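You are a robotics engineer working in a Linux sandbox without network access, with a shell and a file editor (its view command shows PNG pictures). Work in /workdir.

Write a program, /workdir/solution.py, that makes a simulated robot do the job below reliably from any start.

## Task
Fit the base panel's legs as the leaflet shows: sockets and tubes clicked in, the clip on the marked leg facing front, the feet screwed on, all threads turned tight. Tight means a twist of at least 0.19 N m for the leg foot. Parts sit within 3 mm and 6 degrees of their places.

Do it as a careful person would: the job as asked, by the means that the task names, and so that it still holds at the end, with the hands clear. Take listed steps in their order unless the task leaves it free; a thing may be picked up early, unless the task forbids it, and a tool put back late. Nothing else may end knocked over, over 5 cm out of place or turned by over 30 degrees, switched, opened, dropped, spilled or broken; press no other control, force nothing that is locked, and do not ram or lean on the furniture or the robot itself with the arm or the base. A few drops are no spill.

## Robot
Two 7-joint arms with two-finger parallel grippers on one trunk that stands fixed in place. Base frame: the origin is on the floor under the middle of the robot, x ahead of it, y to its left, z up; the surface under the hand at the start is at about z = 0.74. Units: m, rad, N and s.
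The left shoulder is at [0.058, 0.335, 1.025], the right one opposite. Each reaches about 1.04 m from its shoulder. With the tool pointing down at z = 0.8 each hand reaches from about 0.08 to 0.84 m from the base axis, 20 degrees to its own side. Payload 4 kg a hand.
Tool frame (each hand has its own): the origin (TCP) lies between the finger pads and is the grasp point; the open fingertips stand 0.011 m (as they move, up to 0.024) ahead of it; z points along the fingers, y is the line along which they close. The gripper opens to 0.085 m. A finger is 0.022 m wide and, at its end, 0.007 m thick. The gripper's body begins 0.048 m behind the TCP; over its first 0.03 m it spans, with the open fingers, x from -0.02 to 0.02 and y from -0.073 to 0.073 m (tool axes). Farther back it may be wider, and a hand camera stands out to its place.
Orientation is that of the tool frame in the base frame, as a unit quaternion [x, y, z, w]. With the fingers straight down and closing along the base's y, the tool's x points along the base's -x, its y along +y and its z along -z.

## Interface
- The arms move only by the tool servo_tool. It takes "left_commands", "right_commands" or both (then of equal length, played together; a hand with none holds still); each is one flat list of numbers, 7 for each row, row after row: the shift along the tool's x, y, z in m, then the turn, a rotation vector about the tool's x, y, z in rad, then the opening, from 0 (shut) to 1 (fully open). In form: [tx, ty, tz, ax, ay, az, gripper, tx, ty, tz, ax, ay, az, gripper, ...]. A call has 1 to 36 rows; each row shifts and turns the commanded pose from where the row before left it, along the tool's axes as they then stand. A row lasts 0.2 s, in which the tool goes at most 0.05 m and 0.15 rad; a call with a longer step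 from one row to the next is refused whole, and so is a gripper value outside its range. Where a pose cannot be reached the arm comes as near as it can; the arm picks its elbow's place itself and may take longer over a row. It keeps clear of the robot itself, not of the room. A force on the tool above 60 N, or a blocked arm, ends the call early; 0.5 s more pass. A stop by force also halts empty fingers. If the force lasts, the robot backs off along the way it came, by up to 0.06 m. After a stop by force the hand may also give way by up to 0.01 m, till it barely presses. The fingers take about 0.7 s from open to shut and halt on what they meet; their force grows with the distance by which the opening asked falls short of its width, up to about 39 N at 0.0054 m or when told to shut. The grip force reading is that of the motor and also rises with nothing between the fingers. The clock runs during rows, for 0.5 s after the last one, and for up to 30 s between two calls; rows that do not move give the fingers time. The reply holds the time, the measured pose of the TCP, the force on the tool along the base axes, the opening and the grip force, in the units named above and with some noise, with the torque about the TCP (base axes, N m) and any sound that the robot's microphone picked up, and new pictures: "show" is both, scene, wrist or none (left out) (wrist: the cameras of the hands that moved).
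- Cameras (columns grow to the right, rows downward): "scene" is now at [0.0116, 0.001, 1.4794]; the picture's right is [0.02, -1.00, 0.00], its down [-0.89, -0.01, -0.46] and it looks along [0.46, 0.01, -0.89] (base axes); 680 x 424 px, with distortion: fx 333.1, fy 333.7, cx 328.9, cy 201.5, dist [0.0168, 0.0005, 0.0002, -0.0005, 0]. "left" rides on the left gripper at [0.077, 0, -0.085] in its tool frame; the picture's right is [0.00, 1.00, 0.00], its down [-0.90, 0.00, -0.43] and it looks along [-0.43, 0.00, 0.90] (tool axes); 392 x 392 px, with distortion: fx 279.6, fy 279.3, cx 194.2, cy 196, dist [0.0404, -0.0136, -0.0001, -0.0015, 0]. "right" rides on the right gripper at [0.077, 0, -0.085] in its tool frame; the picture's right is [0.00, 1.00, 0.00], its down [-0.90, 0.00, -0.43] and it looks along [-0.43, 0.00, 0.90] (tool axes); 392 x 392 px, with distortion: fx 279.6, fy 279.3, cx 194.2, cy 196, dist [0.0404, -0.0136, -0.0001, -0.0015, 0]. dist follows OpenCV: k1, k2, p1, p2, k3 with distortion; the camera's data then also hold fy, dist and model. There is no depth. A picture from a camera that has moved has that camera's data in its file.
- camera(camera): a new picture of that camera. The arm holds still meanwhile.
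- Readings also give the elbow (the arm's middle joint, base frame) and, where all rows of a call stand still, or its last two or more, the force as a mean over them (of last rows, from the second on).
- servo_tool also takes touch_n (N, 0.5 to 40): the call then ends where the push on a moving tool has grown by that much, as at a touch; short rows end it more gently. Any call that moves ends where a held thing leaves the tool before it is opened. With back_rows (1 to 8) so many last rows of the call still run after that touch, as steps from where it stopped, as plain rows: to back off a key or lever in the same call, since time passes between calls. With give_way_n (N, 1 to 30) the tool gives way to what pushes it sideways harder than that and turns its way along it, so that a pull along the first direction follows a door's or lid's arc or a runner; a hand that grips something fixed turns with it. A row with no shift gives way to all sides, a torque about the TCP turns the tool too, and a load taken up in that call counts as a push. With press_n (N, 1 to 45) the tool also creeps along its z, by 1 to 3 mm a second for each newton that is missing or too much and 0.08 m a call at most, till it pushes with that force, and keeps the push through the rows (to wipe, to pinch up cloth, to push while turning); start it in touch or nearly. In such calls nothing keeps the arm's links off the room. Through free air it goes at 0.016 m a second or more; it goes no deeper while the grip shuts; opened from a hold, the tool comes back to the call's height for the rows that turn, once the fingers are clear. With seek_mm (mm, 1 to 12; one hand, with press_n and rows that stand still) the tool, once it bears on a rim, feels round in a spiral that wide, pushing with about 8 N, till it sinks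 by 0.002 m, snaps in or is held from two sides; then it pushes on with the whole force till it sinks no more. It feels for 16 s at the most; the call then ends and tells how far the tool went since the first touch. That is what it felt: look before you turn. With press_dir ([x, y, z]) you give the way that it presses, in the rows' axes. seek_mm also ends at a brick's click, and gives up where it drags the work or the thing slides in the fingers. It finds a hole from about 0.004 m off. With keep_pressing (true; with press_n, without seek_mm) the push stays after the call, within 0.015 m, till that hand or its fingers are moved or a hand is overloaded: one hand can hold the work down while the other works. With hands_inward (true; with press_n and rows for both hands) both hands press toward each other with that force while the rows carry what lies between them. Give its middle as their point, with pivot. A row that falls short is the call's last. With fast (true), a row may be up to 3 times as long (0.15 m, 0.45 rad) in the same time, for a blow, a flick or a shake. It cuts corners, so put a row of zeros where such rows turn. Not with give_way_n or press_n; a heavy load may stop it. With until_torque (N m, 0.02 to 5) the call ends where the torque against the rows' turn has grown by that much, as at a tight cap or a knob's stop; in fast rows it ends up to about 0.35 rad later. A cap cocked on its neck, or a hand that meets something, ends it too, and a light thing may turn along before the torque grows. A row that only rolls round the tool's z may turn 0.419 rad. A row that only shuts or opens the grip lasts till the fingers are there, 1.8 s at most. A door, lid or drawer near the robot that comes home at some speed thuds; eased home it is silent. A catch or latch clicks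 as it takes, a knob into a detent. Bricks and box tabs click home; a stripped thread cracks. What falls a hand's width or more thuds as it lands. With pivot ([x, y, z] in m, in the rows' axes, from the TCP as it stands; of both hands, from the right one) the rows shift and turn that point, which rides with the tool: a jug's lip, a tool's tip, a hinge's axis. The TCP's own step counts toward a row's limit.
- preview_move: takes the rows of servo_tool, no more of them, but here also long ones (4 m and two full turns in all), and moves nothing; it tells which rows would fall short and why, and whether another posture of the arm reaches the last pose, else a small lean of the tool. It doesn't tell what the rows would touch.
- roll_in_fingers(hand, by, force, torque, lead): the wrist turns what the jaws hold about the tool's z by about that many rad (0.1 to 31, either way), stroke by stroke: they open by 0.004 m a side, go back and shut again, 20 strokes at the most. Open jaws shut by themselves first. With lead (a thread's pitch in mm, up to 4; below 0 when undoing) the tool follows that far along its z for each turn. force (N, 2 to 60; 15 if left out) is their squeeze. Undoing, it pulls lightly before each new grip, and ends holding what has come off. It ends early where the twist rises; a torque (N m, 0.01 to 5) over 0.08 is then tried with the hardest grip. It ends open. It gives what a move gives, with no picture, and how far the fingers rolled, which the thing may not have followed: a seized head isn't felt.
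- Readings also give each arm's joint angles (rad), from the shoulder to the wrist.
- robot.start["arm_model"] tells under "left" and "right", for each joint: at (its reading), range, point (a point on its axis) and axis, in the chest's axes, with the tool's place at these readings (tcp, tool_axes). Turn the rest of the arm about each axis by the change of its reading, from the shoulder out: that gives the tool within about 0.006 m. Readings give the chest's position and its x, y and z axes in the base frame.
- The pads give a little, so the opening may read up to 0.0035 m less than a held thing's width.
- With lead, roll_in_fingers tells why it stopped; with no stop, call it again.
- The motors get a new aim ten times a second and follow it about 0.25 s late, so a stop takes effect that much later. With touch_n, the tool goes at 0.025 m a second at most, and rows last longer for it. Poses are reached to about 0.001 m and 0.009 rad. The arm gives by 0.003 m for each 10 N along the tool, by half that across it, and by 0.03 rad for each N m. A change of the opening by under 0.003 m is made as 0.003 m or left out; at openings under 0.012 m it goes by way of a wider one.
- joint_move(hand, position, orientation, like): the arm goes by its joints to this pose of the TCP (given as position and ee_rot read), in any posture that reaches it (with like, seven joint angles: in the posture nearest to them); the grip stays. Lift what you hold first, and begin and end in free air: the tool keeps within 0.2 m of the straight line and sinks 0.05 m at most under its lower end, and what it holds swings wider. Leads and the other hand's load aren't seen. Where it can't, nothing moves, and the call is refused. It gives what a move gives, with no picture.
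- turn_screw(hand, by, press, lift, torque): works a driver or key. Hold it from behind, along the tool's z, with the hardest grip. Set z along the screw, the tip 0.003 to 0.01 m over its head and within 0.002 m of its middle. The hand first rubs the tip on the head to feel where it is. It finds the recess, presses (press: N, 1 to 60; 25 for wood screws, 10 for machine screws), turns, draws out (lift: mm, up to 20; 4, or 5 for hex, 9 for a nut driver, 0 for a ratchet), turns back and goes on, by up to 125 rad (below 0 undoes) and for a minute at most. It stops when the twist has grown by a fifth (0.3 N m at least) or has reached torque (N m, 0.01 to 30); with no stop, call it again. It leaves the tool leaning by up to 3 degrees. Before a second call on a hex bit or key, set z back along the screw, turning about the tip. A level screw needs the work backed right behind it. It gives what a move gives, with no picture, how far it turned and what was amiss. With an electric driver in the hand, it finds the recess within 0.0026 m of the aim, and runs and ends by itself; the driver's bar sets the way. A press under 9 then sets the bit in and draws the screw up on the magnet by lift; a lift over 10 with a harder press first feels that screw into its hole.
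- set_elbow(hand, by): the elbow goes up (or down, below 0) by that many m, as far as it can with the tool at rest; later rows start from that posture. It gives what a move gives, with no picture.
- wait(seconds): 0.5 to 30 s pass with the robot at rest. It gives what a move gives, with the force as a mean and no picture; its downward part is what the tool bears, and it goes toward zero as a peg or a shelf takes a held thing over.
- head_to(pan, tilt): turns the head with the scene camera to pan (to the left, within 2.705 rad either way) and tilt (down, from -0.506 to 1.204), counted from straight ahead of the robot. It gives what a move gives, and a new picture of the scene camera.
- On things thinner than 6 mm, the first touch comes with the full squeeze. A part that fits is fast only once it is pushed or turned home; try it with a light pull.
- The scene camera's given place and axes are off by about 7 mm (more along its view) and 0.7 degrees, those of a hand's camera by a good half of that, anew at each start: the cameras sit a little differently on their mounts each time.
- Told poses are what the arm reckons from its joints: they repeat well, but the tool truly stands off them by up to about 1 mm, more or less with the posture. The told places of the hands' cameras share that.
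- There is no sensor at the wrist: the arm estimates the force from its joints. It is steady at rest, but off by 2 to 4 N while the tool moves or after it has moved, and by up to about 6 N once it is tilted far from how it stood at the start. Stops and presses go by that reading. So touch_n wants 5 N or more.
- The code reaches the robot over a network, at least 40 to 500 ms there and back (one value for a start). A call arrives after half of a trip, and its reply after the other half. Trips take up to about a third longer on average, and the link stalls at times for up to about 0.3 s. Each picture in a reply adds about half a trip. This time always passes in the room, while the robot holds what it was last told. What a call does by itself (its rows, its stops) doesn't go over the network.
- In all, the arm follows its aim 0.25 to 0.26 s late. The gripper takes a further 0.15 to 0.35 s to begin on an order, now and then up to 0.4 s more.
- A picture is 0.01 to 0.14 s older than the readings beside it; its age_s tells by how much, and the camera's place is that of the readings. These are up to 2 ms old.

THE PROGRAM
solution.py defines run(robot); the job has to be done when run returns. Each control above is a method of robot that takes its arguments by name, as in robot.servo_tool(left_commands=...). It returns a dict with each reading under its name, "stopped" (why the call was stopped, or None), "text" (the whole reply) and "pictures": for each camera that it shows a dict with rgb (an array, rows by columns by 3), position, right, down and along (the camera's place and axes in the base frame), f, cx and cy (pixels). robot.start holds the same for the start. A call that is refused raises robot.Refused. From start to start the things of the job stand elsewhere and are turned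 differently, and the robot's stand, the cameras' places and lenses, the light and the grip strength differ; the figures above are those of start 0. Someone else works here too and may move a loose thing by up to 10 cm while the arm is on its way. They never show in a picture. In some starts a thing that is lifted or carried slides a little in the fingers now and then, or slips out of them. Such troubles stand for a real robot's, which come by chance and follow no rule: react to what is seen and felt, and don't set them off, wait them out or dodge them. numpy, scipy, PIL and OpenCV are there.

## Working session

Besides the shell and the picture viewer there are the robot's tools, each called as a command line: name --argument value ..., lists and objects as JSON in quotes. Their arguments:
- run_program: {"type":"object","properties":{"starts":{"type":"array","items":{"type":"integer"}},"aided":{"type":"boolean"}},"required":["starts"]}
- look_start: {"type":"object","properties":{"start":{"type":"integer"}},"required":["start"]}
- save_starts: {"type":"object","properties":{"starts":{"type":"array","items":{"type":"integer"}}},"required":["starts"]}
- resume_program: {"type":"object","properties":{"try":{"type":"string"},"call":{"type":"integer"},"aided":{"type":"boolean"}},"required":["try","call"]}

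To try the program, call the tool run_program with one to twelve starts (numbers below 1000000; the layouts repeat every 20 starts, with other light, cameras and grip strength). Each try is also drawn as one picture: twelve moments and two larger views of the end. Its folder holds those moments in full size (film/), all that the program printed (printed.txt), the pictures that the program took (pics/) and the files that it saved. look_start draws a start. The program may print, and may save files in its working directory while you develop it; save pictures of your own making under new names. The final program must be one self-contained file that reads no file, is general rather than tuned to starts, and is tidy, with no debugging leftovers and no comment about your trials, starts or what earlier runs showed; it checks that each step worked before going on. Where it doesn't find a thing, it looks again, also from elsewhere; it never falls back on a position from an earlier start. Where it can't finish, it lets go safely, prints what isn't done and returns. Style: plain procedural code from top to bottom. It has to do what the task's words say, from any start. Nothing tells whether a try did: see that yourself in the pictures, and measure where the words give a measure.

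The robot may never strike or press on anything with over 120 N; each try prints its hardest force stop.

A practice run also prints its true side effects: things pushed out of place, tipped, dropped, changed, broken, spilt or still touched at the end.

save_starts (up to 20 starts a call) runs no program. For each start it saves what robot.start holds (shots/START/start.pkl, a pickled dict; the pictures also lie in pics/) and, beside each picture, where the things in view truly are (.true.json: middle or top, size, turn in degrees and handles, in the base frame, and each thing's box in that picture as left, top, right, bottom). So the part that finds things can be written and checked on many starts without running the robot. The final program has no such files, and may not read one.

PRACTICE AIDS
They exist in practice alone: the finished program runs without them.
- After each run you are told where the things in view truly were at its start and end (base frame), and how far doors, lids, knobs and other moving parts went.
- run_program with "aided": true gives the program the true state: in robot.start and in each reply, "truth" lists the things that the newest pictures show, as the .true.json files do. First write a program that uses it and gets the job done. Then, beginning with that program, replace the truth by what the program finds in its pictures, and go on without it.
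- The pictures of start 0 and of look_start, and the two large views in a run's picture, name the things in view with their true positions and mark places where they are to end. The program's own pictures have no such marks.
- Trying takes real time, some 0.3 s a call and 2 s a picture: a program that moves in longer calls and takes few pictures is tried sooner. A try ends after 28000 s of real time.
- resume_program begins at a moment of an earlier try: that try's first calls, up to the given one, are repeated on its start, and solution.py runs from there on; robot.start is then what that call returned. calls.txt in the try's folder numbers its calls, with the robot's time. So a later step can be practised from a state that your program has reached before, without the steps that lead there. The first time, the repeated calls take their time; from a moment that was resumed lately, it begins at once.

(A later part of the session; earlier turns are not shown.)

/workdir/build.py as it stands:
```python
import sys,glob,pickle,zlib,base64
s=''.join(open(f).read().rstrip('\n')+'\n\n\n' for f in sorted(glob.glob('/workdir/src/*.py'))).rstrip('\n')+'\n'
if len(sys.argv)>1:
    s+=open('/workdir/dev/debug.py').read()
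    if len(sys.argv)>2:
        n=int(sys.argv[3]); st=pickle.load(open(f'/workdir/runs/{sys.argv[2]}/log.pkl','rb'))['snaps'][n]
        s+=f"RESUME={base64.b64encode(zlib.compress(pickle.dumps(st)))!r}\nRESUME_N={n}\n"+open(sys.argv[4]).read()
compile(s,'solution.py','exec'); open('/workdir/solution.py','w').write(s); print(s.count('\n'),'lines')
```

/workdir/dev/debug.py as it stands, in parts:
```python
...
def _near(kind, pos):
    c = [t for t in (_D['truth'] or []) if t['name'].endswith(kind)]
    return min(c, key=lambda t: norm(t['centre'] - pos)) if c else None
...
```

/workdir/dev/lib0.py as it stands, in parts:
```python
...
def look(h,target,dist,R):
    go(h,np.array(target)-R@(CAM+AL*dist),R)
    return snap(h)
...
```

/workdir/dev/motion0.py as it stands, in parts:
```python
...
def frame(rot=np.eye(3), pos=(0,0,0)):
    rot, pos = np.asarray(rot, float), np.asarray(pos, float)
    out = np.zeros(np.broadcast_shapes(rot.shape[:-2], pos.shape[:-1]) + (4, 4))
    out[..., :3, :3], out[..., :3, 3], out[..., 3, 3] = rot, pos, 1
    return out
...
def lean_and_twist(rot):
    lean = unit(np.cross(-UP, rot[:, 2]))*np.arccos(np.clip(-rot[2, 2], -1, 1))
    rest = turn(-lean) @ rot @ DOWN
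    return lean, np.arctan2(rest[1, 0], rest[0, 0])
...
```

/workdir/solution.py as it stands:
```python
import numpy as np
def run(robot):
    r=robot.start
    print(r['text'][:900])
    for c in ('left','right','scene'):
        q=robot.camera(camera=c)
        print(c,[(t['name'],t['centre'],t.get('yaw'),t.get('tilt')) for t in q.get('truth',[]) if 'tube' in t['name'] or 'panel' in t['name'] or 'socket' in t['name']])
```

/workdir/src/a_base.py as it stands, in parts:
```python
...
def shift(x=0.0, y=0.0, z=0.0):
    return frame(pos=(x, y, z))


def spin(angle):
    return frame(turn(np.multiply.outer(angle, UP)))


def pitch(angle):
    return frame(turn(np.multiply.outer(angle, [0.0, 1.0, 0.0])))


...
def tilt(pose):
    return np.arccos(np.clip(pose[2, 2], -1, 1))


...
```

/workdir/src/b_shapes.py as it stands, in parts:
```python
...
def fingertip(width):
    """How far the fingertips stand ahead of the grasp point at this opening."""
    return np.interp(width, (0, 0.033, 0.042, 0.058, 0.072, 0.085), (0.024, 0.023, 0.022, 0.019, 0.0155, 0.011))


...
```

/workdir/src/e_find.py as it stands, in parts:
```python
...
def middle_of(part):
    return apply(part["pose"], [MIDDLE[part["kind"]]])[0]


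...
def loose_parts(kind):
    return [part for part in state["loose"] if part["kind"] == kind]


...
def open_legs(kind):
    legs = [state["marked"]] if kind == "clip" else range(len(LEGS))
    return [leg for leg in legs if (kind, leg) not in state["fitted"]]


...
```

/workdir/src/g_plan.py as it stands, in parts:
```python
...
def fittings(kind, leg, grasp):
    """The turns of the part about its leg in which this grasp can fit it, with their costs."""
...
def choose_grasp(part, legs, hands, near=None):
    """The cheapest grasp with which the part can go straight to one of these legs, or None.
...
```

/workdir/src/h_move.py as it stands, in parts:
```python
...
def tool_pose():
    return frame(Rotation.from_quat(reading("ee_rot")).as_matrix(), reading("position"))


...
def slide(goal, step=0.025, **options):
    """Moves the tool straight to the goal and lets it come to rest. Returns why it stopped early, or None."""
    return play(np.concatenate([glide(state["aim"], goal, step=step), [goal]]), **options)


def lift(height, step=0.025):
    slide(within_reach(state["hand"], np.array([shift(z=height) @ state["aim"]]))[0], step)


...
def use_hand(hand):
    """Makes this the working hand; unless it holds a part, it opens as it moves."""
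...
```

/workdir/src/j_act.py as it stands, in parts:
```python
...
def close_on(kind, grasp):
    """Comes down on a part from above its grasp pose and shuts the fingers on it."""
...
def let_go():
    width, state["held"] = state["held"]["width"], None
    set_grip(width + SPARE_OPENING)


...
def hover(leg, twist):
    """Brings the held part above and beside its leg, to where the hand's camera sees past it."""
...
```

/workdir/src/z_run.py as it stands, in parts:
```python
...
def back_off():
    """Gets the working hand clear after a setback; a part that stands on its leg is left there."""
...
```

```bash
cd /workdir; ls runs/039_start114/pics runs/040_start114/pics; python - <<'E'
import cv2,glob,numpy as np
ims=[cv2.imread(sorted(glob.glob(f'runs/{r}_start114/pics/*left.png'))[-1]) for r in ('039','040','038')]
cv2.imwrite('v/t114.png',np.hstack([cv2.resize(i,None,fx=1.4,fy=1.4) for i in ims]))
E
cat src/c_vision.py
```

```text
runs/039_start114/pics:
336_left.json
336_left.png
337_right.json
337_right.png
338_scene.json
338_scene.png

runs/040_start114/pics:
344_left.json
344_left.png
345_right.json
345_right.png
346_scene.json
346_scene.png
# ---------------------------------------------------------------- pictures

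WOOD = np.array([1.0, 0.862, 0.658], np.float32)
WORK_AREA = np.array([[0.08, -0.76], [1.0, 0.76]])


def ramp(value, zero, one):
    return np.clip((value - zero) / (one - zero), 0, 1)


def make_view(name, picture, tool=None, width=None):
    """A picture made ready for measuring: undistorted, balanced in colour and with the fingers masked."""
    lens = np.array([[picture["f"], 0, picture["cx"]], [0, picture.get("fy", picture["f"]), picture["cy"]], [0, 0, 1]])
    height, columns = picture["rgb"].shape[:2]
    maps = cv2.initUndistortRectifyMap(lens, np.array(picture.get("dist", [0.0] * 5), float), None, lens,
                                       (columns, height), cv2.CV_32FC1)
    rgb = cv2.remap(picture["rgb"].astype(np.float32), *maps, cv2.INTER_CUBIC, borderMode=cv2.BORDER_REPLICATE)
    rgb = cv2.GaussianBlur(rgb, (0, 0), 0.6)
    axes = Rotation.from_matrix(np.transpose([picture["right"], picture["down"], picture["along"]])).as_matrix()
    view = dict(name=name, lens=lens, told=frame(axes, picture["position"]), size=(height, columns),
                tool=tool, width=width)
    view["hidden"] = (maps[0] < 2) | (maps[0] > columns - 3) | (maps[1] < 2) | (maps[1] > height - 3)
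    if tool is not None:
        view["hidden"] |= silhouette(view, finger_solids(width), tool, 3 if name in state["mounts"] else 12)

    pixels = rgb[~view["hidden"]][::7]
    if name not in state["casts"]:
        warmth = pixels @ (1, 1, -2)
        wood = np.median(pixels[warmth > 0.6 * np.percentile(warmth, 95)], axis=0)
        state["casts"][name] = wood / wood[0] / WOOD
    pixels = pixels / state["casts"][name]
    lit = pixels[pixels[:, 0] > 0.55 * np.percentile(pixels[:, 0], 90)]
    gain = np.median(np.where(lit[:, 2] > 0.85 * lit[:, 0], lit[:, 0] / 0.85, lit[:, 0]))
    red, green, blue = cv2.split(rgb / (state["casts"][name] * gain).astype(np.float32))
    dark = ramp(red + 1.5 * np.maximum(red - blue, 0), 0.72, 0.52)
    view.update({"red": red, "green": green, "blue": blue, "dark": dark,
                 "pale": ramp((blue + 0.03) / (red + 0.03), 0.74, 0.9) * (1 - dark),
                 "black": -(red + green) / 2, "white": blue, "not white": -blue})
    return view


def camera_pose(view):
    return view["told"] @ state["mounts"].get(view["name"], np.eye(4))


def pinhole(view, points):
    return points[..., :2] / np.maximum(points[..., 2:], 0.01) * view["lens"].diagonal()[:2] + view["lens"][:2, 2]


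def project(view, points):
    return pinhole(view, apply(inv(camera_pose(view)), points))


def unproject(view, pixels, height):
    """Where the rays through these pixels meet a level plane."""
    flat = (np.asarray(pixels, float) - view["lens"][:2, 2]) / view["lens"].diagonal()[:2]
    pose = camera_pose(view)
    rays = np.concatenate([flat, np.ones_like(flat[..., :1])], axis=-1) @ pose[:3, :3].T
    return pose[:3, 3] + rays * (height - pose[2, 3]) / np.minimum(rays[..., 2:], -1e-3)


def sample(layer, pixels, outside=0.0, order=1):
    layer = layer.view(np.uint8) if layer.dtype == bool else layer
    return map_coordinates(layer, [pixels[..., 1], pixels[..., 0]], order=order, cval=outside)


def is_hidden(view, pixels):
    return sample(view["hidden"], pixels, outside=1, order=0) > 0


def fill_hulls(size, clouds):
    mask = np.zeros(size, np.uint8)
    for cloud in clouds:
        cv2.fillConvexPoly(mask, cv2.convexHull(np.round(np.clip(cloud, -5000, 5000) * 8).astype(np.int32)), 1, shift=3)
    return mask


def widen(mask, margin):
    kernel = cv2.getStructuringElement(cv2.MORPH_ELLIPSE, (2 * margin + 1, 2 * margin + 1))
    return cv2.dilate(mask.astype(np.uint8), kernel) > 0


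def silhouette(view, solids, pose, margin=0):
    relative = inv(camera_pose(view)) @ pose
    clouds = [apply(relative, solid) for solid in solids]
    return widen(fill_hulls(view["size"], [pinhole(view, c) for c in clouds if c[:, 2].max() > 0.03]), margin)


def masked(view, mask):
    return dict(view, hidden=view["hidden"] | mask)


def top_view(view, height, cell, layers):
    """The view as its camera would see it if it looked straight down, with cells of this size at that height."""
    eye = camera_pose(view)[:3, 3]
    focal = (eye[2] - height) / cell
    column, row = (eye[0] - WORK_AREA[0, 0]) / cell, (WORK_AREA[1, 1] - eye[1]) / cell
    lens = np.array([[focal, 0, column], [0, focal, row], [0, 0, 1]])
    size = tuple(((WORK_AREA[1] - WORK_AREA[0]) / cell).astype(int)[::-1])
    top = dict(name=None, lens=lens, told=frame(np.diag([1.0, -1.0, -1.0]), eye), size=size)
    pixels = project(view, unproject(top, np.dstack(np.indices(size)[::-1]), height))
    top.update({layer: sample(view[layer], pixels) for layer in layers}, hidden=is_hidden(view, pixels))
    return top


def blobs(mask):
    """Middle and pixel count of each patch of a mask."""
    _, _, stats, middles = cv2.connectedComponentsWithStats(mask.astype(np.uint8))
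    return list(zip(middles[1:], stats[1:, cv2.CC_STAT_AREA]))


# ---------------------------------------------------------------- fitting outlines to edges

def outline(view, solids, relative):
    """Points on the visible outline of the solids (their own frame), with outward normals in the picture."""
    points, normals, clouds = [], [], []
    for solid in solids:
        solid = solid[apply(relative, solid)[:, 2] > 0.03]
        if len(solid) < 3:
            continue
        cloud = pinhole(view, apply(relative, solid))
        clouds.append(cloud)
        hull = cv2.convexHull(cloud.astype(np.float32), returnPoints=False).ravel()
        after = np.roll(hull, -1)
        sides = cloud[after] - cloud[hull]
        lengths = norm(sides, axis=1)
        ends = np.cumsum(lengths)
        stride = min(np.clip(ends[-1] / 250, 2.5, 12), ends[-1] / 12)
        marks = np.arange(stride / 2, ends[-1], stride)
        side = np.searchsorted(ends, marks)
        share = 1 - (ends[side] - marks) / lengths[side]
        points.append(solid[hull[side]] + share[:, None] * (solid[after[side]] - solid[hull[side]]))
        normals.append(unit(sides[side]) @ ((0, -1), (1, 0)))
    if not points:
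        return np.zeros((0, 3)), np.zeros((0, 2))
    points, normals = np.vstack(points), np.vstack(normals)
    pixels = pinhole(view, apply(relative, points))
    keep = ~(is_hidden(view, pixels + 2 * normals) | is_hidden(view, pixels - normals))
    if len(solids) > 1:
        keep &= sample(fill_hulls(view["size"], clouds), pixels + 2 * normals, order=0) == 0
    return points[keep], normals[keep]


def find_edges(view, layer, pixels, normals, reach):
    """For each outline point, how far along its normal the layer falls off, and how clear that edge is."""
    offsets = np.arange(-reach - 2, reach + 2.01, 0.5)
    probes = pixels[:, None] + offsets[:, None] * normals[:, None]
    image = view["dark"] * 0.5 + view["black"] * 0.3 if layer == "black" and reach > 3 else view[layer]
    slope = -2 * gaussian_filter1d(sample(image, probes), 1.2, axis=1, order=1, mode="nearest")
    peaks = (slope[:, 1:-1] >= slope[:, :-2]) & (slope[:, 1:-1] >= slope[:, 2:]) & ~is_hidden(view, probes[:, 1:-1])
    merit = peaks * np.minimum(slope[:, 1:-1], 0.2) * np.exp(-(offsets[1:-1] / (reach + 0.5)) ** 2)
    best, rows = merit.argmax(axis=1) + 1, np.arange(len(pixels))
    before, at, after = slope[rows, best - 1], slope[rows, best], slope[rows, best + 1]
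    fine = np.clip(0.5 * (after - before) / np.maximum(2 * at - before - after, 1e-6), -1, 1)
    return offsets[best] + 0.5 * fine, ramp(at, 0.015, 0.06) * (np.abs(offsets[best]) <= reach)


def fit_outlines(sightings, spread, reaches):
    """Finds the steps that lay outlines on the edges in pictures.

    A sighting is a view, faces and a function that gives their pose in that camera from the steps. spread
    tells how far each step is expected to go, reaches how many pixels from the outline edges are sought
    in each round. Returns the steps, the share of the visible outline that lies on edges, and how many
    of its points do.
    """
    spread = np.asarray(spread, float)
    steps, share, count = np.zeros(len(spread)), 0.0, 0
    for reach in reaches:
        slopes, gaps, weights = [], [], []
        for view, faces, place in sightings:
            relative = place(steps)
            varied = np.array([place(steps + 1e-3 * spread * axis) for axis in np.eye(len(spread))])
            for layer, solids in faces:
                points, normals = outline(view, solids, relative)
                if len(points):
                    pixels = pinhole(view, apply(relative, points))
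                    gap, clear = find_edges(view, layer, pixels, normals, reach)
                    slopes.append(((pinhole(view, apply(varied, points)) - pixels) * normals).sum(axis=-1).T * 1e3)
                    gaps.append(gap)
                    weights.append(clear)
        if not gaps:
            return steps, 0.0, 0
        slope, gap, clear = np.vstack(slopes), np.concatenate(gaps), np.concatenate(weights)
        change = np.zeros(len(spread))
        for tolerance in np.array([1.0, 0.5, 0.35, 0.35]) * reach:
            weight = clear / (1 + ((gap - slope @ change) / tolerance) ** 2) ** 2 / (0.4 * reach) ** 2
            change = np.linalg.solve((slope.T * weight) @ slope + np.eye(len(spread)),
                                     (slope.T * weight) @ gap - steps / np.maximum(spread, 1e-12))
        steps = steps + change * spread
        close = (clear > 0.3) * np.exp(-((gap - slope @ change) / 1.3) ** 2)
        share, count = close.mean(), close.sum()
    return steps, share, count


def fit_pose(views, faces, pose, spread, reaches=(10, 6, 3, 2, 1.5), axes=np.eye(3), centre=(0, 0, 0)):
    """Fits a pose by shifts along and turns about the given axes, which pass through a point of the thing.

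    Where there are several views, each may stand off its told place a little.
    """
    pivot = apply(pose, [centre])[0]
    slack = [0.003 if view["tool"] is None else 0.0004 for view in views for _ in range(3)] if len(views) > 1 else []

    def moved(steps):
        return nudge(pose, np.r_[axes @ steps[:3], axes @ steps[3:6]], pivot)

    def seen(steps, camera, number):
        return shift(*steps[6 + 3 * number:][:3]) @ camera @ moved(steps)

    sightings = [(view, faces, partial(seen, camera=inv(camera_pose(view)), number=n)) for n, view in enumerate(views)]
    steps, share, count = fit_outlines(sightings, list(spread) + slack, reaches)
    return moved(steps), share, count
```

View /workdir/v/t114.png

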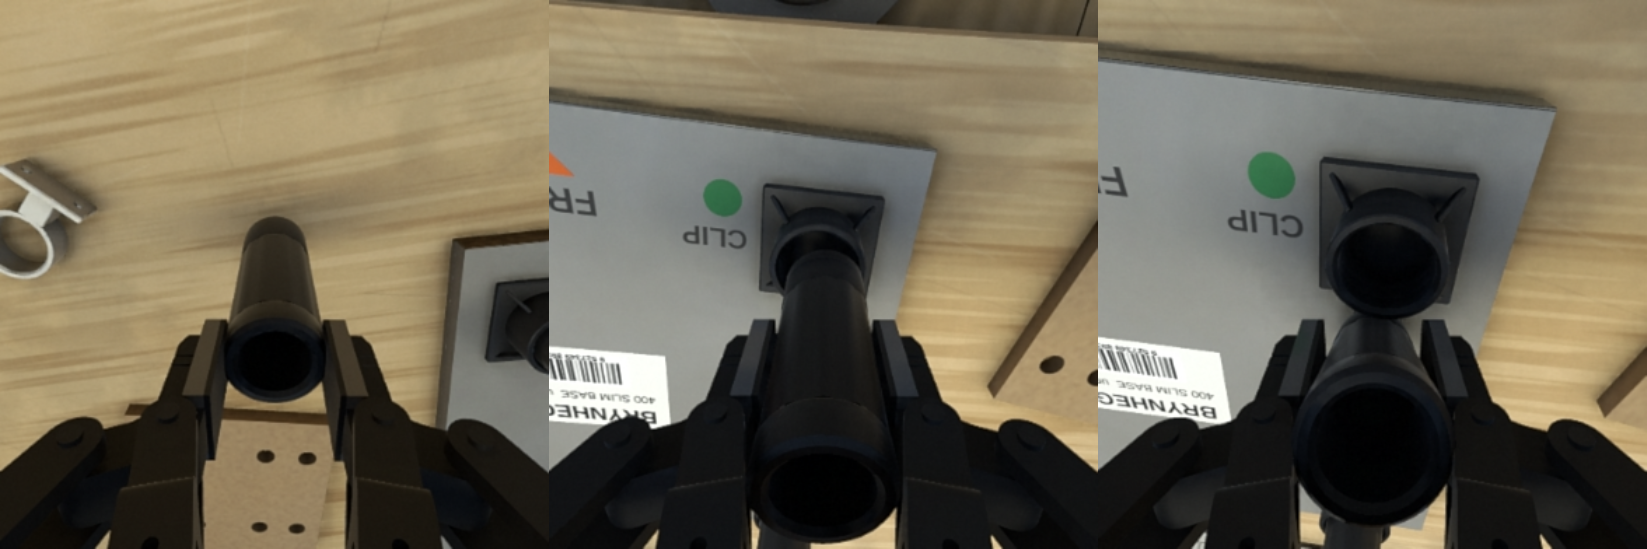

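```bash
cd /workdir; cp dev/solution_036.py solution.py; sed -n 1,200p src/e_find.py; sed -n 80,140p dev/debug.py; ls runs/*/pics -d | head; ls runs/*/log.pkl | tail -14
```

```text
# ---------------------------------------------------------------- boards, leaflet and carton

def box_solid(box):
    return block(*np.outer(box["half"], (-1, 1)))


def panel_box():
    return dict(pose=state["panel"] @ shift(z=-PANEL_THICKNESS / 2), half=np.r_[PANEL_HALF, PANEL_THICKNESS / 2])


def find_leaflet(view):
    """The leaflet's front face as a thick slab, or None."""
    def rim(margin):
        side = [[0, y * (0.21 + margin), z] for y in (-1, 1) for z in np.linspace(0.02, 0.2, 7)]
        return np.array(side + [[0, y, -margin] for y in np.linspace(-0.19, 0.19, 13)])

    lean = shift(x=LEAFLET_FACE[0, 0]) @ pitch(np.arctan2(-LEAFLET_FACE[0, 0], LEAFLET_FACE[2, 2]))
    pale = view["pale"] * ~silhouette(view, [box_solid(panel_box())], panel_box()["pose"], 2)
    places = block(np.arange(0.5, 1.0, 0.012), np.arange(-0.45, 0.45, 0.012), (state["table"],))
    best = (0.35, None)
    for angle in np.radians(np.arange(-40, 41, 4)):
        inner, outer = (sample(pale, project(view, places[:, None] + apply(spin(angle) @ lean, rim(margin))))
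                        for margin in (-0.01, 0.015))
        score = (inner - outer).mean(axis=1)
        if score.max() > best[0]:
            best = (score.max(), shift(*places[score.argmax()]) @ spin(angle))
    if best[1] is None:
        return None
    pose = fit_pose([view], [("white", [LEAFLET_FACE])], best[1], [0.01, 0.01, 0, 0, 0, 0.05], (6, 4, 2))[0]
    return dict(pose=pose @ lean @ shift(0.06, 0, 0.141), half=np.array([0.06, 0.21, 0.141]))


def find_table(view):
    """The wooden top that the panel lies on, as a box, and the cartons that stand on it."""
    cell = 0.005
    top = top_view(clear_of_furniture(view), state["table"], cell, ("red", "green", "blue"))
    places = unproject(top, np.dstack(np.indices(top["size"])[::-1]), state["table"])
    warm = (top["blue"] < 0.78 * top["red"]) & (top["red"] > 0.35) & ~top["hidden"]

    def areas(mask, size):
        thick = cv2.morphologyEx(mask.astype(np.uint8), cv2.MORPH_OPEN, np.ones((size, size)))
        count, labels = cv2.connectedComponents(thick)
        return [places[labels == label] for label in range(1, count)]

    def bounds(low, high):
        return dict(pose=shift(*(low + high) / 2), half=(high - low) / 2)

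    wood = np.vstack([patch for patch in areas(warm & (top["green"] > 0.81 * top["red"]) & (top["red"] > 0.6), 4)
                      if norm(patch - state["panel"][:3, 3], axis=1).min() < 0.25])
    table = bounds(wood.min(axis=0) - 0.1 * UP, wood.max(axis=0))
    on_table = (np.abs(places - table["pose"][:3, 3]) < table["half"] - 0.02)[..., :2].all(axis=-1)
    cardboard = warm & (top["green"] < 0.79 * top["red"]) & on_table & (places[..., 0] > 0.65)
    cartons = [bounds(patch.min(axis=0) - (0.005, 0.03, 0), patch.max(axis=0) + (0.1, 0.03, 0.2))
               for patch in areas(cardboard, 6) if len(patch) * cell ** 2 > 0.003]
    return table, cartons


def find_boards(view):
    """The square boards that the sockets and feet come on, each known by its four holes or the parts in them."""
    cell, height = 0.002, state["table"] + 0.025
    top = top_view(masked(clear_of_furniture(view), parts_mask(view, known_parts(), 2)), height, cell, ("red",))
    hollow = (top["red"] < 0.68 * cv2.medianBlur(np.uint8(np.clip(top["red"], 0, 2) * 100), 25) / 100) & ~top["hidden"]
    hollows = [(middle, area * cell ** 2) for middle, area in blobs(hollow)]
    holes = [unproject(top, middle, height) for middle, area in hollows if 1.2e-4 < area < 7e-4]
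    small = [unproject(top, middle, height - 0.013) for middle, area in hollows if 2e-5 < area <= 1.2e-4]
    upright = {kind: [middle_of(part) for part in loose_parts(kind) if tilt(part["pose"]) < 0.1] for kind in COUNT}
    sockets = upright["socket"] + [(a + b) / 2 for a, b in itertools.combinations(small, 2)
                                   if abs(norm(b - a) - 2 * PEG_X) < 0.005]
    spots = np.array(sockets + upright["foot"] + holes).reshape(-1, 3) * (1, 1, 0)
    options, boards = [], []
    for a, b in itertools.permutations(spots, 2):
        if abs(norm(b - a) - BOARD_PITCH) < 0.007 and covers(state["top"], a) and not covers(panel_box(), a):
            pose = shift(*(a + b) / 2) @ spin(np.arctan2(b[1] - a[1], b[0] - a[0])) @ shift(y=BOARD_PITCH / 2)
            gaps = norm(apply(pose, BOARD_HOLES)[:, None] - spots, axis=-1).min(axis=1)
            options.append((ramp(gaps, 0.015, 0).sum(), pose))
    for score, pose in sorted(options, key=lambda option: -option[0]):
        if score > 2.2 and all(norm((pose - board["pose"])[:2, 3]) > 2 * BOARD_HALF - 0.01 for board in boards):
            board = dict(pose=pose, half=np.array([BOARD_HALF, BOARD_HALF, 0.0125]))
            if sum(covers(board, spot) for spot in sockets) > 1:
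                board["half"][2] = 0.006
            boards.append(dict(board, pose=shift(z=state["table"] + board["half"][2]) @ pose))
    return boards + [old for old in state["boards"] if not any(covers(board, old["pose"][:3, 3]) for board in boards)]


def covers(box, point):
    return (np.abs(apply(inv(box["pose"]), [point])[0, :2]) < box["half"][:2]).all()


# ---------------------------------------------------------------- loose parts

CELL = 0.003
# How far a part may shift and turn in a fit, if it rests on a level top and if it may lean on something.
RESTING = (0.005, 0.005, 0.001, 0.005, 0.005, 0.15)
LEANING = (0.01, 0.01, 0.01, 0.3, 0.3, 0.3)


def middle_of(part):
    return apply(part["pose"], [MIDDLE[part["kind"]]])[0]


def spacing(part, other):
    return norm(middle_of(part) - middle_of(other))


def loose_parts(kind):
    return [part for part in state["loose"] if part["kind"] == kind]


def seat(kind, leg):
    """Where this kind of part sits on this leg when it is home."""
    return state["panel"] @ shift(*LEGS[leg] + SEAT_HEIGHT[kind] * UP)


def fitted_parts():
    return [dict(kind=kind, leg=leg, pose=seat(kind, leg) @ offset) for (kind, leg), offset in state["fitted"].items()]


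def known_parts():
    return state["loose"] + fitted_parts()


def parts_mask(view, parts, margin):
    mask = np.zeros(view["size"], bool)
    for part in parts:
        mask |= silhouette(view, SOLIDS[part["kind"]], part["pose"])
    return widen(mask, margin)


def supports(point):
    """The heights on which a part at this place may rest; a board's holes go nearly down to the table."""
    if covers(panel_box(), point):
        return [state["panel"][2, 3]]
    tops = [state["table"] + 2 * board["half"][2] for board in state["boards"] if covers(board, point)]
    return [state["table"] + 0.0025 * bool(tops)] + tops


def settle(kind, rot, point, support):
    """A part turned like this, with its middle over the point and its lowest corner on the support."""
    pose = frame(rot, point - rot @ MIDDLE[kind])
    return shift(z=support - apply(pose, np.vstack(SOLIDS[kind]))[:, 2].min()) @ pose


def clear_of(view, boxes):
    for box in boxes:
        view = masked(view, silhouette(view, [box_solid(box)], box["pose"], 2))
    return view


def clear_of_furniture(view):
    return clear_of(view, state["furniture"])


def patches(top, layer, thickness):
    """The pixels in the middles of those patches in a layer of a top view that are thick enough to be a part."""
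    depth = cv2.distanceTransform(((top[layer] > 0.5) & ~top["hidden"]).astype(np.uint8), cv2.DIST_L2, 5) * CELL
    depth[widen(depth > 0.045, round(0.045 / CELL))] = 0
    middles = []
    while depth.max() > thickness / 2:
        middles.append(cv2.minMaxLoc(depth)[3])
        cv2.circle(depth, middles[-1], round(0.03 / CELL), 0, -1)
    return middles


def black_guesses(top, pixel, kinds):
    """The resting parts whose silhouettes best match the dark patch at this pixel of a top view."""
    half, slack = 28, 12
    patch = dict(top, size=(2 * half + 1,) * 2, lens=top["lens"].copy())
    patch["lens"][:2, 2] -= np.array(pixel) - half
    seed = unproject(top, pixel, state["table"] + 0.025)
    rests, masks = [], []
    for kind, (level, support) in itertools.product(kinds, enumerate(supports(seed))):
        for roll, lean, headings, odds in RESTS[kind]:
            for rot in Rotation.from_euler("xyz", [(roll, lean, h) for h in headings], degrees=True).as_matrix():
                height = middle_of(dict(kind=kind, pose=settle(kind, rot, seed, support)))[2]
                pose = settle(kind, rot, unproject(top, pixel, height), support)
                inside = silhouette(patch, SOLIDS[kind], pose)
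                rests.append((kind, (roll, lean, level), pose, height, odds - 0.1 * level))
                masks.append([inside / inside.sum(), (widen(inside, 2) & ~inside) / (widen(inside, 2) & ~inside).sum()])
    masks = np.array(masks, np.float32).reshape(2 * len(rests), -1)
    total, seen = (sliding_window_view(np.pad(image, half + slack)[pixel[1]:, pixel[0]:], patch["size"])
                   [:2 * slack + 1, :2 * slack + 1].reshape(-1, masks.shape[1]).astype(np.float32) @ masks.T
                   for image in (top["dark"] * ~top["hidden"], ~top["hidden"]))
    means = (total + 0.4 * (1 - seen) ** 2) / (seen + (1 - seen) ** 2)
    scores = (means[:, 0::2] - means[:, 1::2]) * [rest[-1] for rest in rests]
    guesses = {}
    for number in np.argsort(-scores.max(axis=0)):
        kind, rest, pose, height, odds = rests[number]
        if scores[:, number].max() > max(0.4, scores.max() - 0.25) and len(guesses) < 5:
            offset = np.array(np.unravel_index(scores[:, number].argmax(), (2 * slack + 1,) * 2))[::-1] - slack
            moved = shift(*unproject(top, pixel + offset, height) - unproject(top, pixel, height)) @ pose
            guesses.setdefault((kind, rest), dict(kind=kind, pose=moved, odds=odds))
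    return list(guesses.values())


def clip_guesses(view, each=3):
    """Places where a bright ring with a neck and a plate shows; so many each for the table, panel and boards."""
    cell, guesses = 0.0015, []
    for box in [None, panel_box()] + state["boards"]:
        support = box["pose"][2, 3] + box["half"][2] if box else state["table"]
        top = top_view(masked(view, parts_mask(view, known_parts(), 0)), support + 0.019, cell, ("white",))
    if _n in globals():
        _wrap(_n, None if _n == 'look_at' else (lambda *a, _n=_n, **k: (_D['snaps'].__setitem__(_D['n'], _snap()), _p(_n))))
def _save():
    open('trace.txt', 'w').write('\n'.join(_D['out']) + '\n')
    _pk.dump(dict(log=_D['log'], snaps=_D['snaps']), open('log.pkl', 'wb'))
_run = run
def run(robot):
    try:
        if 'RESUME' in globals():
            state.update(_pk.loads(_zl.decompress(_b64.b64decode(RESUME))), robot=robot, reading=dict(robot.start)); _D['n'] = RESUME_N
            if 'left_position' not in robot.start: call('wait', seconds=0.5)
            resumed()
        else: _run(robot)
    except Exception:
        _p(_tb.format_exc()); print(_tb.format_exc()[-900:])
    finally:
        _p('end', sorted(state['fitted']), f'cpu {_tm.process_time():.0f}'); _save()
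        print('fitted', len(state['fitted']), 't', state['reading']['time'], 'calls', _D['n'])
def _ex(x, r, kind, point):
    near = [p for p in state['loose'] if norm(middle_of(p) - point) < 0.07]
    t = _near(kind, point)
    _p('examine', kind, point.round(3), [(p['kind'], round(p['merit'], 2), _err(p['kind'], p['pose'])) for p in near], 'true', t and (np.round(t['centre'], 3), t['tilt']))
_wrap('examine', lambda kind, point: _D['snaps'].__setitem__(_D['n'], _snap()), _ex)
def _sv(x, r, kind, thorough):
    T = [t for t in (_D.get('scene') or []) if t['name'].endswith(kind) and not any(norm(np.array(t['centre']) - apply(p['pose'], [_REF[kind]])[0]) < 0.01 for p in fitted_parts())]
    _p('surveyed', kind, [(middle_of(p).round(3).tolist(), round(p['merit'], 2), round(np.degrees(tilt(p['pose'])))) for p in loose_parts(kind)], 'true', [(np.round(t['centre'], 3).tolist(), t['tilt']) for t in T])
_wrap('survey', None, _sv)
_wrap('look_over_table', None, lambda x, r: _D.__setitem__('scene', _D['truth']))
runs/037_start114/pics
runs/038_start114/pics
runs/039_start114/pics
runs/040_start114/pics
runs/033_start69/log.pkl
runs/034_start34/log.pkl
runs/035_start60/log.pkl
runs/035_start61/log.pkl
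runs/035_start62/log.pkl
runs/035_start63/log.pkl
runs/035_start64/log.pkl
runs/035_start65/log.pkl
runs/035_start66/log.pkl
runs/035_start67/log.pkl
runs/035_start68/log.pkl
runs/035_start71/log.pkl
runs/035_start72/log.pkl
runs/035_start73/log.pkl
```

```bash
cd /workdir; sed -n 200,320p src/e_find.py; grep -h "see_grip d" runs/03[0-5]*/trace.txt | python -c "
import sys,re,numpy as np
R=[]
for l in sys.stdin:
    m=re.findall(r'\[([^\]]*)\]',l)
    if len(m)<3: continue
    d,r,e=[np.array(x.split(),float) for x in m[:3]]
    R.append((np.linalg.norm(d),np.linalg.norm(r),np.linalg.norm(e),l.strip()))
print(len(R))
for x in sorted(R,key=lambda x:-max(x[0],x[2]))[:30]: print(x[3])
"
```

```text
        top = top_view(masked(view, parts_mask(view, known_parts(), 0)), support + 0.019, cell, ("white",))
        image = np.where(top["hidden"], 0.6, np.maximum(top["white"], 0.5)).astype(np.float32)
        on_box = silhouette(top, [box_solid(box or panel_box())], (box or panel_box())["pose"])
        where = (~top["hidden"] & (on_box if box else ~on_box)).astype(np.uint8)
        patch = dict(name=None, size=(65, 65), told=frame(np.diag([1.0, -1.0, -1.0]), (0, 0, 10)),
                     lens=np.array([[10 / cell, 0, 32], [0, 10 / cell, 32], [0, 0, 1]]))
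        options = []
        for turned in spin(np.radians(np.arange(0, 360, 15))):
            whole, bore = (silhouette(patch, solids, turned) for _, solids in faces_of("clip"))
            bright, near = whole & ~bore, widen(whole, 4)
            kernel = bright / bright.sum() - (near & ~bright) / (near & ~bright).sum()
            _, score, _, best = cv2.minMaxLoc(cv2.filter2D(image, -1, kernel.astype(np.float32)), where)
            options.append((score, shift(*unproject(top, np.array(best), support + 0.019) - 0.019 * UP) @ turned))
        options.sort(key=lambda option: -option[0])
        guesses += [dict(kind="clip", pose=pose, odds=1) for score, pose in options[:each] if score > 0.06]
    return guesses


def carved_starts(kind, views, point):
    """Poses of every attitude about the middle of the black or pale thing that these views show near the point."""
    across = np.arange(-0.06, 0.061, 0.005)
    grid = block(point[0] + across, point[1] + across, state["table"] + across + 0.065)
    if kind == "clip":
        views = [clear_of(view, [panel_box()]) for view in views]
    pixels = [project(view, grid) for view in views]
    seen = np.array([~is_hidden(view, where) for view, where in zip(views, pixels)])
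    shows = np.array([sample(view[TINT[kind]], where) > 0.5 for view, where in zip(views, pixels)])
    bulk = grid[(shows | ~seen).all(axis=0) & (seen.sum(axis=0) >= max(len(views) - 1, 2))]
    rots = Rotation.create_group("I").as_matrix() @ turn((0.2, 0.3, 0))
    return list(frame(rots, np.median(bulk, axis=0) - rots @ MIDDLE[kind])) if len(bulk) > 60 else []


def clip_starts(views, point):
    """Level and leaning poses about the clips that these views suggest near the point."""
    guesses = [guess for view in views for guess in clip_guesses(view, 1) if norm(middle_of(guess) - point) < 0.05]
    steps = [np.zeros(6)] + [np.r_[0, 0, 0.01, lean] for lean in disc(0.4, 0)[::8]]
    return [nudge(guess["pose"], step, middle_of(guess)) for guess in guesses for step in steps]


def turned_over(part):
    """The pose of a tube or clip that lies in the same place the other way round."""
    return part["pose"] @ shift(z={"tube": 0.1, "clip": 0.018}[part["kind"]]) @ pitch(np.pi)


def leaning_guesses(kind, views, point):
    """Parts that fit what these views show near the point, however they lie."""
    starts = carved_starts(kind, views, point) + (clip_starts(views, point) if kind == "clip" else [])
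    fits = [fit_pose(views, faces_of(kind, start), start, LEANING, (24, 16, 10, 6), centre=MIDDLE[kind])
            for start in starts]
    guesses = [dict(kind=kind, pose=pose, odds=1) for pose, _, _ in sorted(fits, key=lambda fit: -fit[2])[:10]]
    return guesses + [dict(guess, pose=turned_over(guess)) for guess in guesses if kind == "clip"]


def sees(view, part):
    points = apply(part["pose"], np.vstack(SOLIDS[part["kind"]]))
    nearest = apply(inv(camera_pose(view)), points)[:, 2].min()
    return nearest > 0.05 and is_hidden(view, project(view, points)).mean() < 0.4


def refit(part, views, others, spread=RESTING):
    """The part with its pose fitted to those views that see it, and how well it fits there; None if none does."""
    kind = part["kind"]
    views = [masked(view, parts_mask(view, others, 1)) for view in views if sees(view, part)]
    views = [view for view in views if sees(view, part)] or views
    if not views:
        return None
    pose, share, count = fit_pose(views, faces_of(kind, part["pose"]), part["pose"], spread, (8, 5, 3, 2, 1.5),
                                  centre=MIDDLE[kind])
    if kind != "clip":
        glare = 0.8 if kind == "foot" else 0.5  # flat black faces shine grey against the light
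        inside = np.concatenate([(view["dark"] + glare * view["pale"])[~widen(~silhouette(view, SOLIDS[kind], pose), 2)
                                                                        & ~view["hidden"]] for view in views])
        share *= ramp(inside.sum() / max(len(inside), 1), 0.45, 0.85)
    known = part.get("known", False) or part.get("views", 0) > 1
    return dict(part, pose=pose, merit=share * ramp(count, 5, 25), edges=count, views=len(views), known=known)


def open_legs(kind):
    legs = [state["marked"]] if kind == "clip" else range(len(LEGS))
    return [leg for leg in legs if (kind, leg) not in state["fitted"]]


def unfitted(kind):
    return len(open_legs(kind))


def adopt(guesses, views):
    """Adds the guess that fits the views best to the loose parts, if it fits well and its place is free."""
    guesses = [guess for guess in (refit(guess, views, known_parts()) for guess in guesses)
               if guess is not None and guess["merit"] > 0.5 and covers(state["top"], middle_of(guess))
               and all(norm((middle_of(guess) - middle_of(part))[:2]) > 0.028 for part in known_parts())]
    if guesses:
        state["loose"].append(max(guesses, key=lambda guess: guess["merit"] * guess["odds"] + 0.15 * guess["known"]))


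def update_parts(views):
    """Brings the list of loose parts up to date: parts that these views contradict leave it, new ones join it."""
    views = [clear_of_furniture(view) for view in views]
    for part in state["loose"]:
        part.update(refit(part, views, [other for other in known_parts() if other is not part]) or {"views": 0})
    doubtful = [part for part in state["loose"] if part["views"] and part["merit"] < 0.8]
    state["loose"] = [part for part in state["loose"] if not (part["views"] and part["merit"] < 0.8)]
    kinds = [kind for kind in COUNT if kind != "clip" and unfitted(kind)]
    for view in views:
        top = top_view(view, state["table"] + 0.025, CELL, ("dark",))
        for pixel in patches(masked(top, parts_mask(top, known_parts(), 1)), "dark", 0.022):
            taken = parts_mask(top, known_parts(), 1)
            if kinds and not taken[pixel[::-1]] and covers(state["top"], unproject(top, pixel, state["table"] + 0.025)):
                near = [part for part in doubtful if parts_mask(top, [part], 0)[pixel[::-1]]]
                adopt(near + black_guesses(masked(top, taken), pixel, kinds), views)
        if unfitted("clip") and not any(part["merit"] > 0.7 for part in loose_parts("clip")):
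            adopt([part for part in doubtful if part["kind"] == "clip"] + clip_guesses(view), views)
    for part in doubtful:
        adopt([part], views)
    ranked = sorted(state["loose"], key=lambda part: -part["merit"] * part["odds"] - 0.1 * min(part["views"], 2))
    state["loose"] = [part for kind in COUNT for part in [p for p in ranked if p["kind"] == kind][:unfitted(kind)]]


365
263  595.5 see_grip d [-0.   0.1  0.1] [-0.  -0.   0.3] err [ -8.1  -2.  -30.9] tilt 0.2/1
260  585.1 see_grip d [ 1.  -0.8 -0.5] [ 0.   0.3 -1.2] err [ -9.7   0.  -29.5] tilt 0.3/0
272  608.1 see_grip d [-0.2  0.5  0. ] [0.  0.1 0.7] err [ -7.6  -2.2 -29.8] tilt 0.3/1
270  605.8 see_grip d [0.8 0.2 0. ] [-0.1  0.4  1.2] err [ -7.1  -1.8 -29.7] tilt 0.5/1
279  618.6 see_grip d [ 1.5 -0.  -0. ] [-0.   0.6  0.3] err [ -7.5  -2.1 -29.4] tilt 0.6/2
281  620.8 see_grip d [ 0.2 -0.1  0.4] [ 0.   0.2 -0.2] err [ -7.5  -2.5 -28.9] tilt 0.3/1
297  673.6 see_grip d [ 2.2 -0.4 -1.1] [ 0.   1.3 -1. ] err [ -7.8  -2.2 -28.1] tilt 1.2/4
289  647.2 see_grip d [-0.7 -0.4  0.5] [ 0.  -0.3 -0.6] err [ -7.4  -2.1 -28.2] tilt 1.0/1
305  693.8 see_grip d [ 5.6 -0.8  7.2] [ 0.   3.7 -1.7] err [ -5.7  -1.9 -18.8] tilt 3.6/3
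313  709.8 see_grip d [-3.1  1.2  9.9] [-0.1 -5.1  2.5] err [-0.2 -2.  -7.6] tilt 5.3/9
310  823.2 see_grip d [ 4.4 -0.2 -8.1] [ 0.1 -5.6 -0.1] err [ 0.6 -0.3 -2.1] tilt 5.2/9 yaw 0.9
273  617.9 see_grip d [-7.2  1.5 -4.9] [-0.  -6.3 -1.9] err [-4.1  0.5 -2.7] tilt 95.7/90
302  808.8 see_grip d [-2.7 -0.3  4.3] [ 0.   3.8 -0. ] err [-4.2 -0.3  5.1] tilt 4.1/1 yaw 0.3
150  310.6 see_grip d [ 1.9 -0.8 -6.1] [0.1 2.3 0.2] err [ 0.6  0.9 -2. ] tilt 90.7/90
275  625.7 see_grip d [ 2.2 -0.8 -1.6] [0.  1.1 1.1] err [-1.9  0.3 -4.8] tilt 1.5/6
204  468.2 see_grip d [ 0.3  0.2 -1.1] [ 0.1 -0.2  0. ] err [ 2.7  1.8 -3.7] tilt 0.3/1
290  637.7 see_grip d [ 0.1  0.3 -4.9] [-0.   1.7  0.1] err [-0.   0.4 -1.7] tilt 90.5/90
523 1512.9 see_grip d [-0.1  0.3  4.7] [0.  1.3 0.2] err [ 0.1  0.3 -0.1] tilt 1.4/0
188  424.4 see_grip d [ 2.6 -1.5 -2. ] [0.  0.6 1.7] err [ 2.5 -1.5 -3.7] tilt 90.0/90
282  636.7 see_grip d [0.6 0.4 0.1] [-0.   0.1 -0.5] err [-1.1  0.5 -4.5] tilt 0.4/5
284  639.0 see_grip d [0.2 0.3 0.2] [-0.   0.2 -0.4] err [-1.1  0.6 -4.4] tilt 0.7/5
291  649.6 see_grip d [0.4 0.2 0.3] [-0.   0.2 -0.3] err [-1.2  0.6 -4.3] tilt 0.2/4
132  312.3 see_grip d [-0.1 -0.6 -4.4] [ 0.1  1.8 -0. ] err [ 1.1  0.2 -1.3] tilt 90.4/90
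54  127.7 see_grip d [-3.6 -0.  -2.5] [  0.1  -0.8 -11.5] err [-0.7  0.7 -1.3] tilt 0.8/1 yaw 0.5
176  374.6 see_grip d [ 0.1 -0.1 -1. ] [ 0.  -0.  -0.5] err [ 2.   1.1 -3.7] tilt 0.3/0
220  503.0 see_grip d [-0.1  0.2 -0.5] [-0.1 -0.6  0.5] err [ 3.5 -0.4 -2.3] tilt 0.7/1
293  651.9 see_grip d [-0.  -0.3  0.5] [-0.   0.1  0.4] err [-1.2  0.4 -4. ] tilt 0.4/4
202  462.0 see_grip d [-1.  -0.8 -1.3] [ 0.1 -0.7  1.8] err [ 2.2 -1.  -3.4] tilt 0.8/0
248  548.0 see_grip d [ 2.  -0.5 -3.5] [-0.   0.9 -0.8] err [ 0.7  0.  -1.8] tilt 90.9/90
178  378.7 see_grip d [ 0.2 -0.5 -0.7] [ 0.1 -0.  -0.4] err [ 2.5  0.1 -3.2] tilt 0.2/1
```

```bash
cd /workdir; grep -n "===== tube\|take " runs/035_start60/trace.txt | head -14; grep -n "===== tube\|take " runs/035_start63/trace.txt | head -14
cat > dev/r_grips.py <<'E'
def resumed():
    rng = np.random.default_rng(RESUME_N)
    part = min([p for p in loose_parts('tube') if tilt(p['pose']) < 0.1], key=lambda p: middle_of(p)[0])
    legs = open_legs('tube'); g0 = choose_grasp(part, legs, list(SIDE)); use_hand(g0['hand'])
    state['loose'] = [p for p in state['loose'] if p is not part]
    twist = lean_and_twist(g0['tool'])[1]; pos = part['pose'][:3, 3].copy(); pos[2] = state['table']
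    for z, lean, dx in [(.064,0,0),(.08,0,0),(.094,0,.007),(.106,0,0),(.064,12,0),(.064,25,0),(.064,-12,0),(.064,-25,0),(.09,15,0),(.09,-15,0),(.1,-6,-.005),(.05,0,0),(.075,35,0),(.1,8,0)]:
        try:
            pose = shift(*pos); tool = pose @ shift(z=z) @ spin(twist) @ frame(DOWN) @ pitch(np.radians(lean)) @ shift(dx, 0, 0.019 - fingertip(0.033))
            close_on('tube', dict(g0, tool=tool, grip=inv(tool) @ pose)); here = tool_pose()
            lift(APPROACH, 0.015); look(); _D['log'][-1]['tag'] = (z, lean, dx)
            cost, leg, tw = min((c, leg, t) for leg in legs for t, c in zip(*fittings('tube', leg, state['held'])))
            if np.isfinite(cost): hover(leg, tw); look(); _D['log'][-1]['tag'] = (z, lean, dx)
            go(shift(z=0.03) @ here); slide(shift(z=0.008) @ here); slide(shift(z=-0.002) @ here, 0.003, touch_n=6); let_go(); lift(APPROACH + .02); look()
            t = _near('tube', pos + (0, 0, .05)); pos[:2] = t['centre'][:2]
            if t['tilt'] > 5: break
        except Setback as e:
            print(z, lean, e)
            if state['held']: break
            back_off()
E
```

```text
3:  34   79.0 take left [0.3792 0.4344 0.7634] tilt 0 leg 1 cost 0.1
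48:  73  164.9 take left [0.343  0.3564 0.7632] tilt 0 leg 3 cost 0.2
67:  94  207.1 take left [0.3023 0.47   0.763 ] tilt 0 leg 3 cost 0.2
86: 115  252.7 take left [0.2664 0.3928 0.764 ] tilt 0 leg 2 cost 0.8
105: 137  295.0 ===== tube loose ttttcffff cpu 30
106: 137  295.0 take left [ 0.4857 -0.347   0.7559] tilt 90 leg 0 cost 3.4
114: 154  343.1 ===== tube loose tttcfffft cpu 38
116: 163  366.4 take left [0.6439 0.4507 0.7569] tilt 90 leg 0 cost 2.6
142: 195  440.1 ===== tube loose tttcff cpu 53
144: 207  477.0 take left [ 0.4905 -0.2041  0.7562] tilt 90 leg 0 cost 4.1
152: 226  531.8 ===== tube loose ttcfffft cpu 64
154: 235  559.5 take left [0.5501 0.3514 0.7904] tilt 0 leg 0 cost 0.0
172: 256  607.7 ===== tube loose ttcffff cpu 76
173: 256  607.7 take left [0.5033 0.4149 0.7553] tilt 90 leg 0 cost 3.8
3:  34   76.5 take left [0.3873 0.2116 0.7637] tilt 0 leg 0 cost 0.1
22:  55  123.3 take left [0.3071 0.1845 0.7651] tilt 0 leg 1 cost 0.1
41:  76  164.1 take left [0.3599 0.2922 0.7638] tilt 0 leg 2 cost 0.1
60:  97  202.4 take left [0.2784 0.2647 0.763 ] tilt 0 leg 2 cost 0.5
79: 119  244.5 ===== tube loose ttttcffff cpu 25
80: 119  244.5 take left [0.4891 0.2483 0.7906] tilt 0 leg 2 cost 0.0
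98: 140  294.8 ===== tube loose tttcffff cpu 34
99: 140  294.8 take left [0.4838 0.1772 0.7915] tilt 0 leg 2 cost 0.0
118: 162  343.7 ===== tube loose ttcffff cpu 43
119: 162  343.7 take right [ 0.5896 -0.2569  0.7908] tilt 0 leg 1 cost 0.6
138: 187  396.2 ===== tube loose tcffff cpu 49
139: 187  396.2 take right [ 0.558  -0.3386  0.7564] tilt 90 leg None cost 3.7
147: 203  439.1 ===== tube loose cfffft cpu 56
148: 203  439.1 take right [ 0.61   -0.39    0.7905] tilt 0 leg 3 cost 0.0
```

```bash
cd /workdir; python build.py d 035_start63 140 dev/r_grips.py
```

```text
2137 lines
```

resume_program --try "035_start63" --call 140 --aided true

```text
start 63: the program ran to its end; ended at 666 s after 213 calls; force stops 0; side effects: none; picture: runs/041_start63/film.png
truly, at the start (base frame, m): unit base panel middle [0.365, -0.087, 0.749], turned -87.0 degrees; leg clip middle [0.582, 0.33, 0.751], turned -89.0 degrees; leg socket middle [0.279, 0.264, 0.761], turned -71.0 degrees; leg tube middle [0.484, 0.177, 0.79], turned -75.0 degrees; leg foot middle [0.388, -0.548, 0.764], turned 145.0 degrees; leg socket middle [0.307, 0.184, 0.761], turned -71.0 degrees; leg tube middle [0.59, -0.256, 0.79], turned -123.0 degrees; leg foot middle [0.486, -0.439, 0.764], turned 80.0 degrees; leg socket middle [0.359, 0.292, 0.761], turned -71.0 degrees; leg tube middle [0.488, 0.247, 0.79], turned -82.0 degrees; leg foot middle [0.388, -0.327, 0.767], turned -90.0 degrees; leg socket middle [0.387, 0.211, 0.761], turned -71.0 degrees; leg tube middle [0.558, -0.337, 0.756], turned -2.0 degrees; leg foot middle [0.388, -0.412, 0.767], turned -90.0 degrees; socket board middle [0.333, 0.238, 0.746], turned -71.0 degrees; leaflet middle [0.709, 0.025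, 0.873], turned -105.0 degrees
truly, at the end (base frame, m): unit base panel middle [0.365, -0.087, 0.749], turned -87.0 degrees; leg clip middle [0.582, 0.33, 0.751], turned -89.0 degrees; leg socket middle [0.269, 0.043, 0.767], turned -87.0 degrees; leg tube middle [0.485, 0.174, 0.79], turned -75.0 degrees; leg foot middle [0.388, -0.548, 0.764], turned 145.0 degrees; leg socket middle [0.449, 0.052, 0.767], turned -87.0 degrees; leg tube middle [0.59, -0.256, 0.79], turned -123.0 degrees; leg foot middle [0.486, -0.439, 0.764], turned 80.0 degrees; leg socket middle [0.461, -0.218, 0.767], turned -88.0 degrees; leg tube middle [0.449, 0.052, 0.813], turned 40.0 degrees; leg foot middle [0.388, -0.327, 0.767], turned -90.0 degrees; leg socket middle [0.282, -0.226, 0.767], turned -88.0 degrees; leg tube middle [0.558, -0.337, 0.756], turned -2.0 degrees; leg foot middle [0.388, -0.412, 0.767], turned -90.0 degrees; socket board middle [0.333, 0.238, 0.746], turned -71.0 degrees; leaflet middle [0.709, 0.025, 0.873], turned -105.0 degrees
0.05 0 the fingers have missed the tube
fitted 5 t 666.0 calls 353
```

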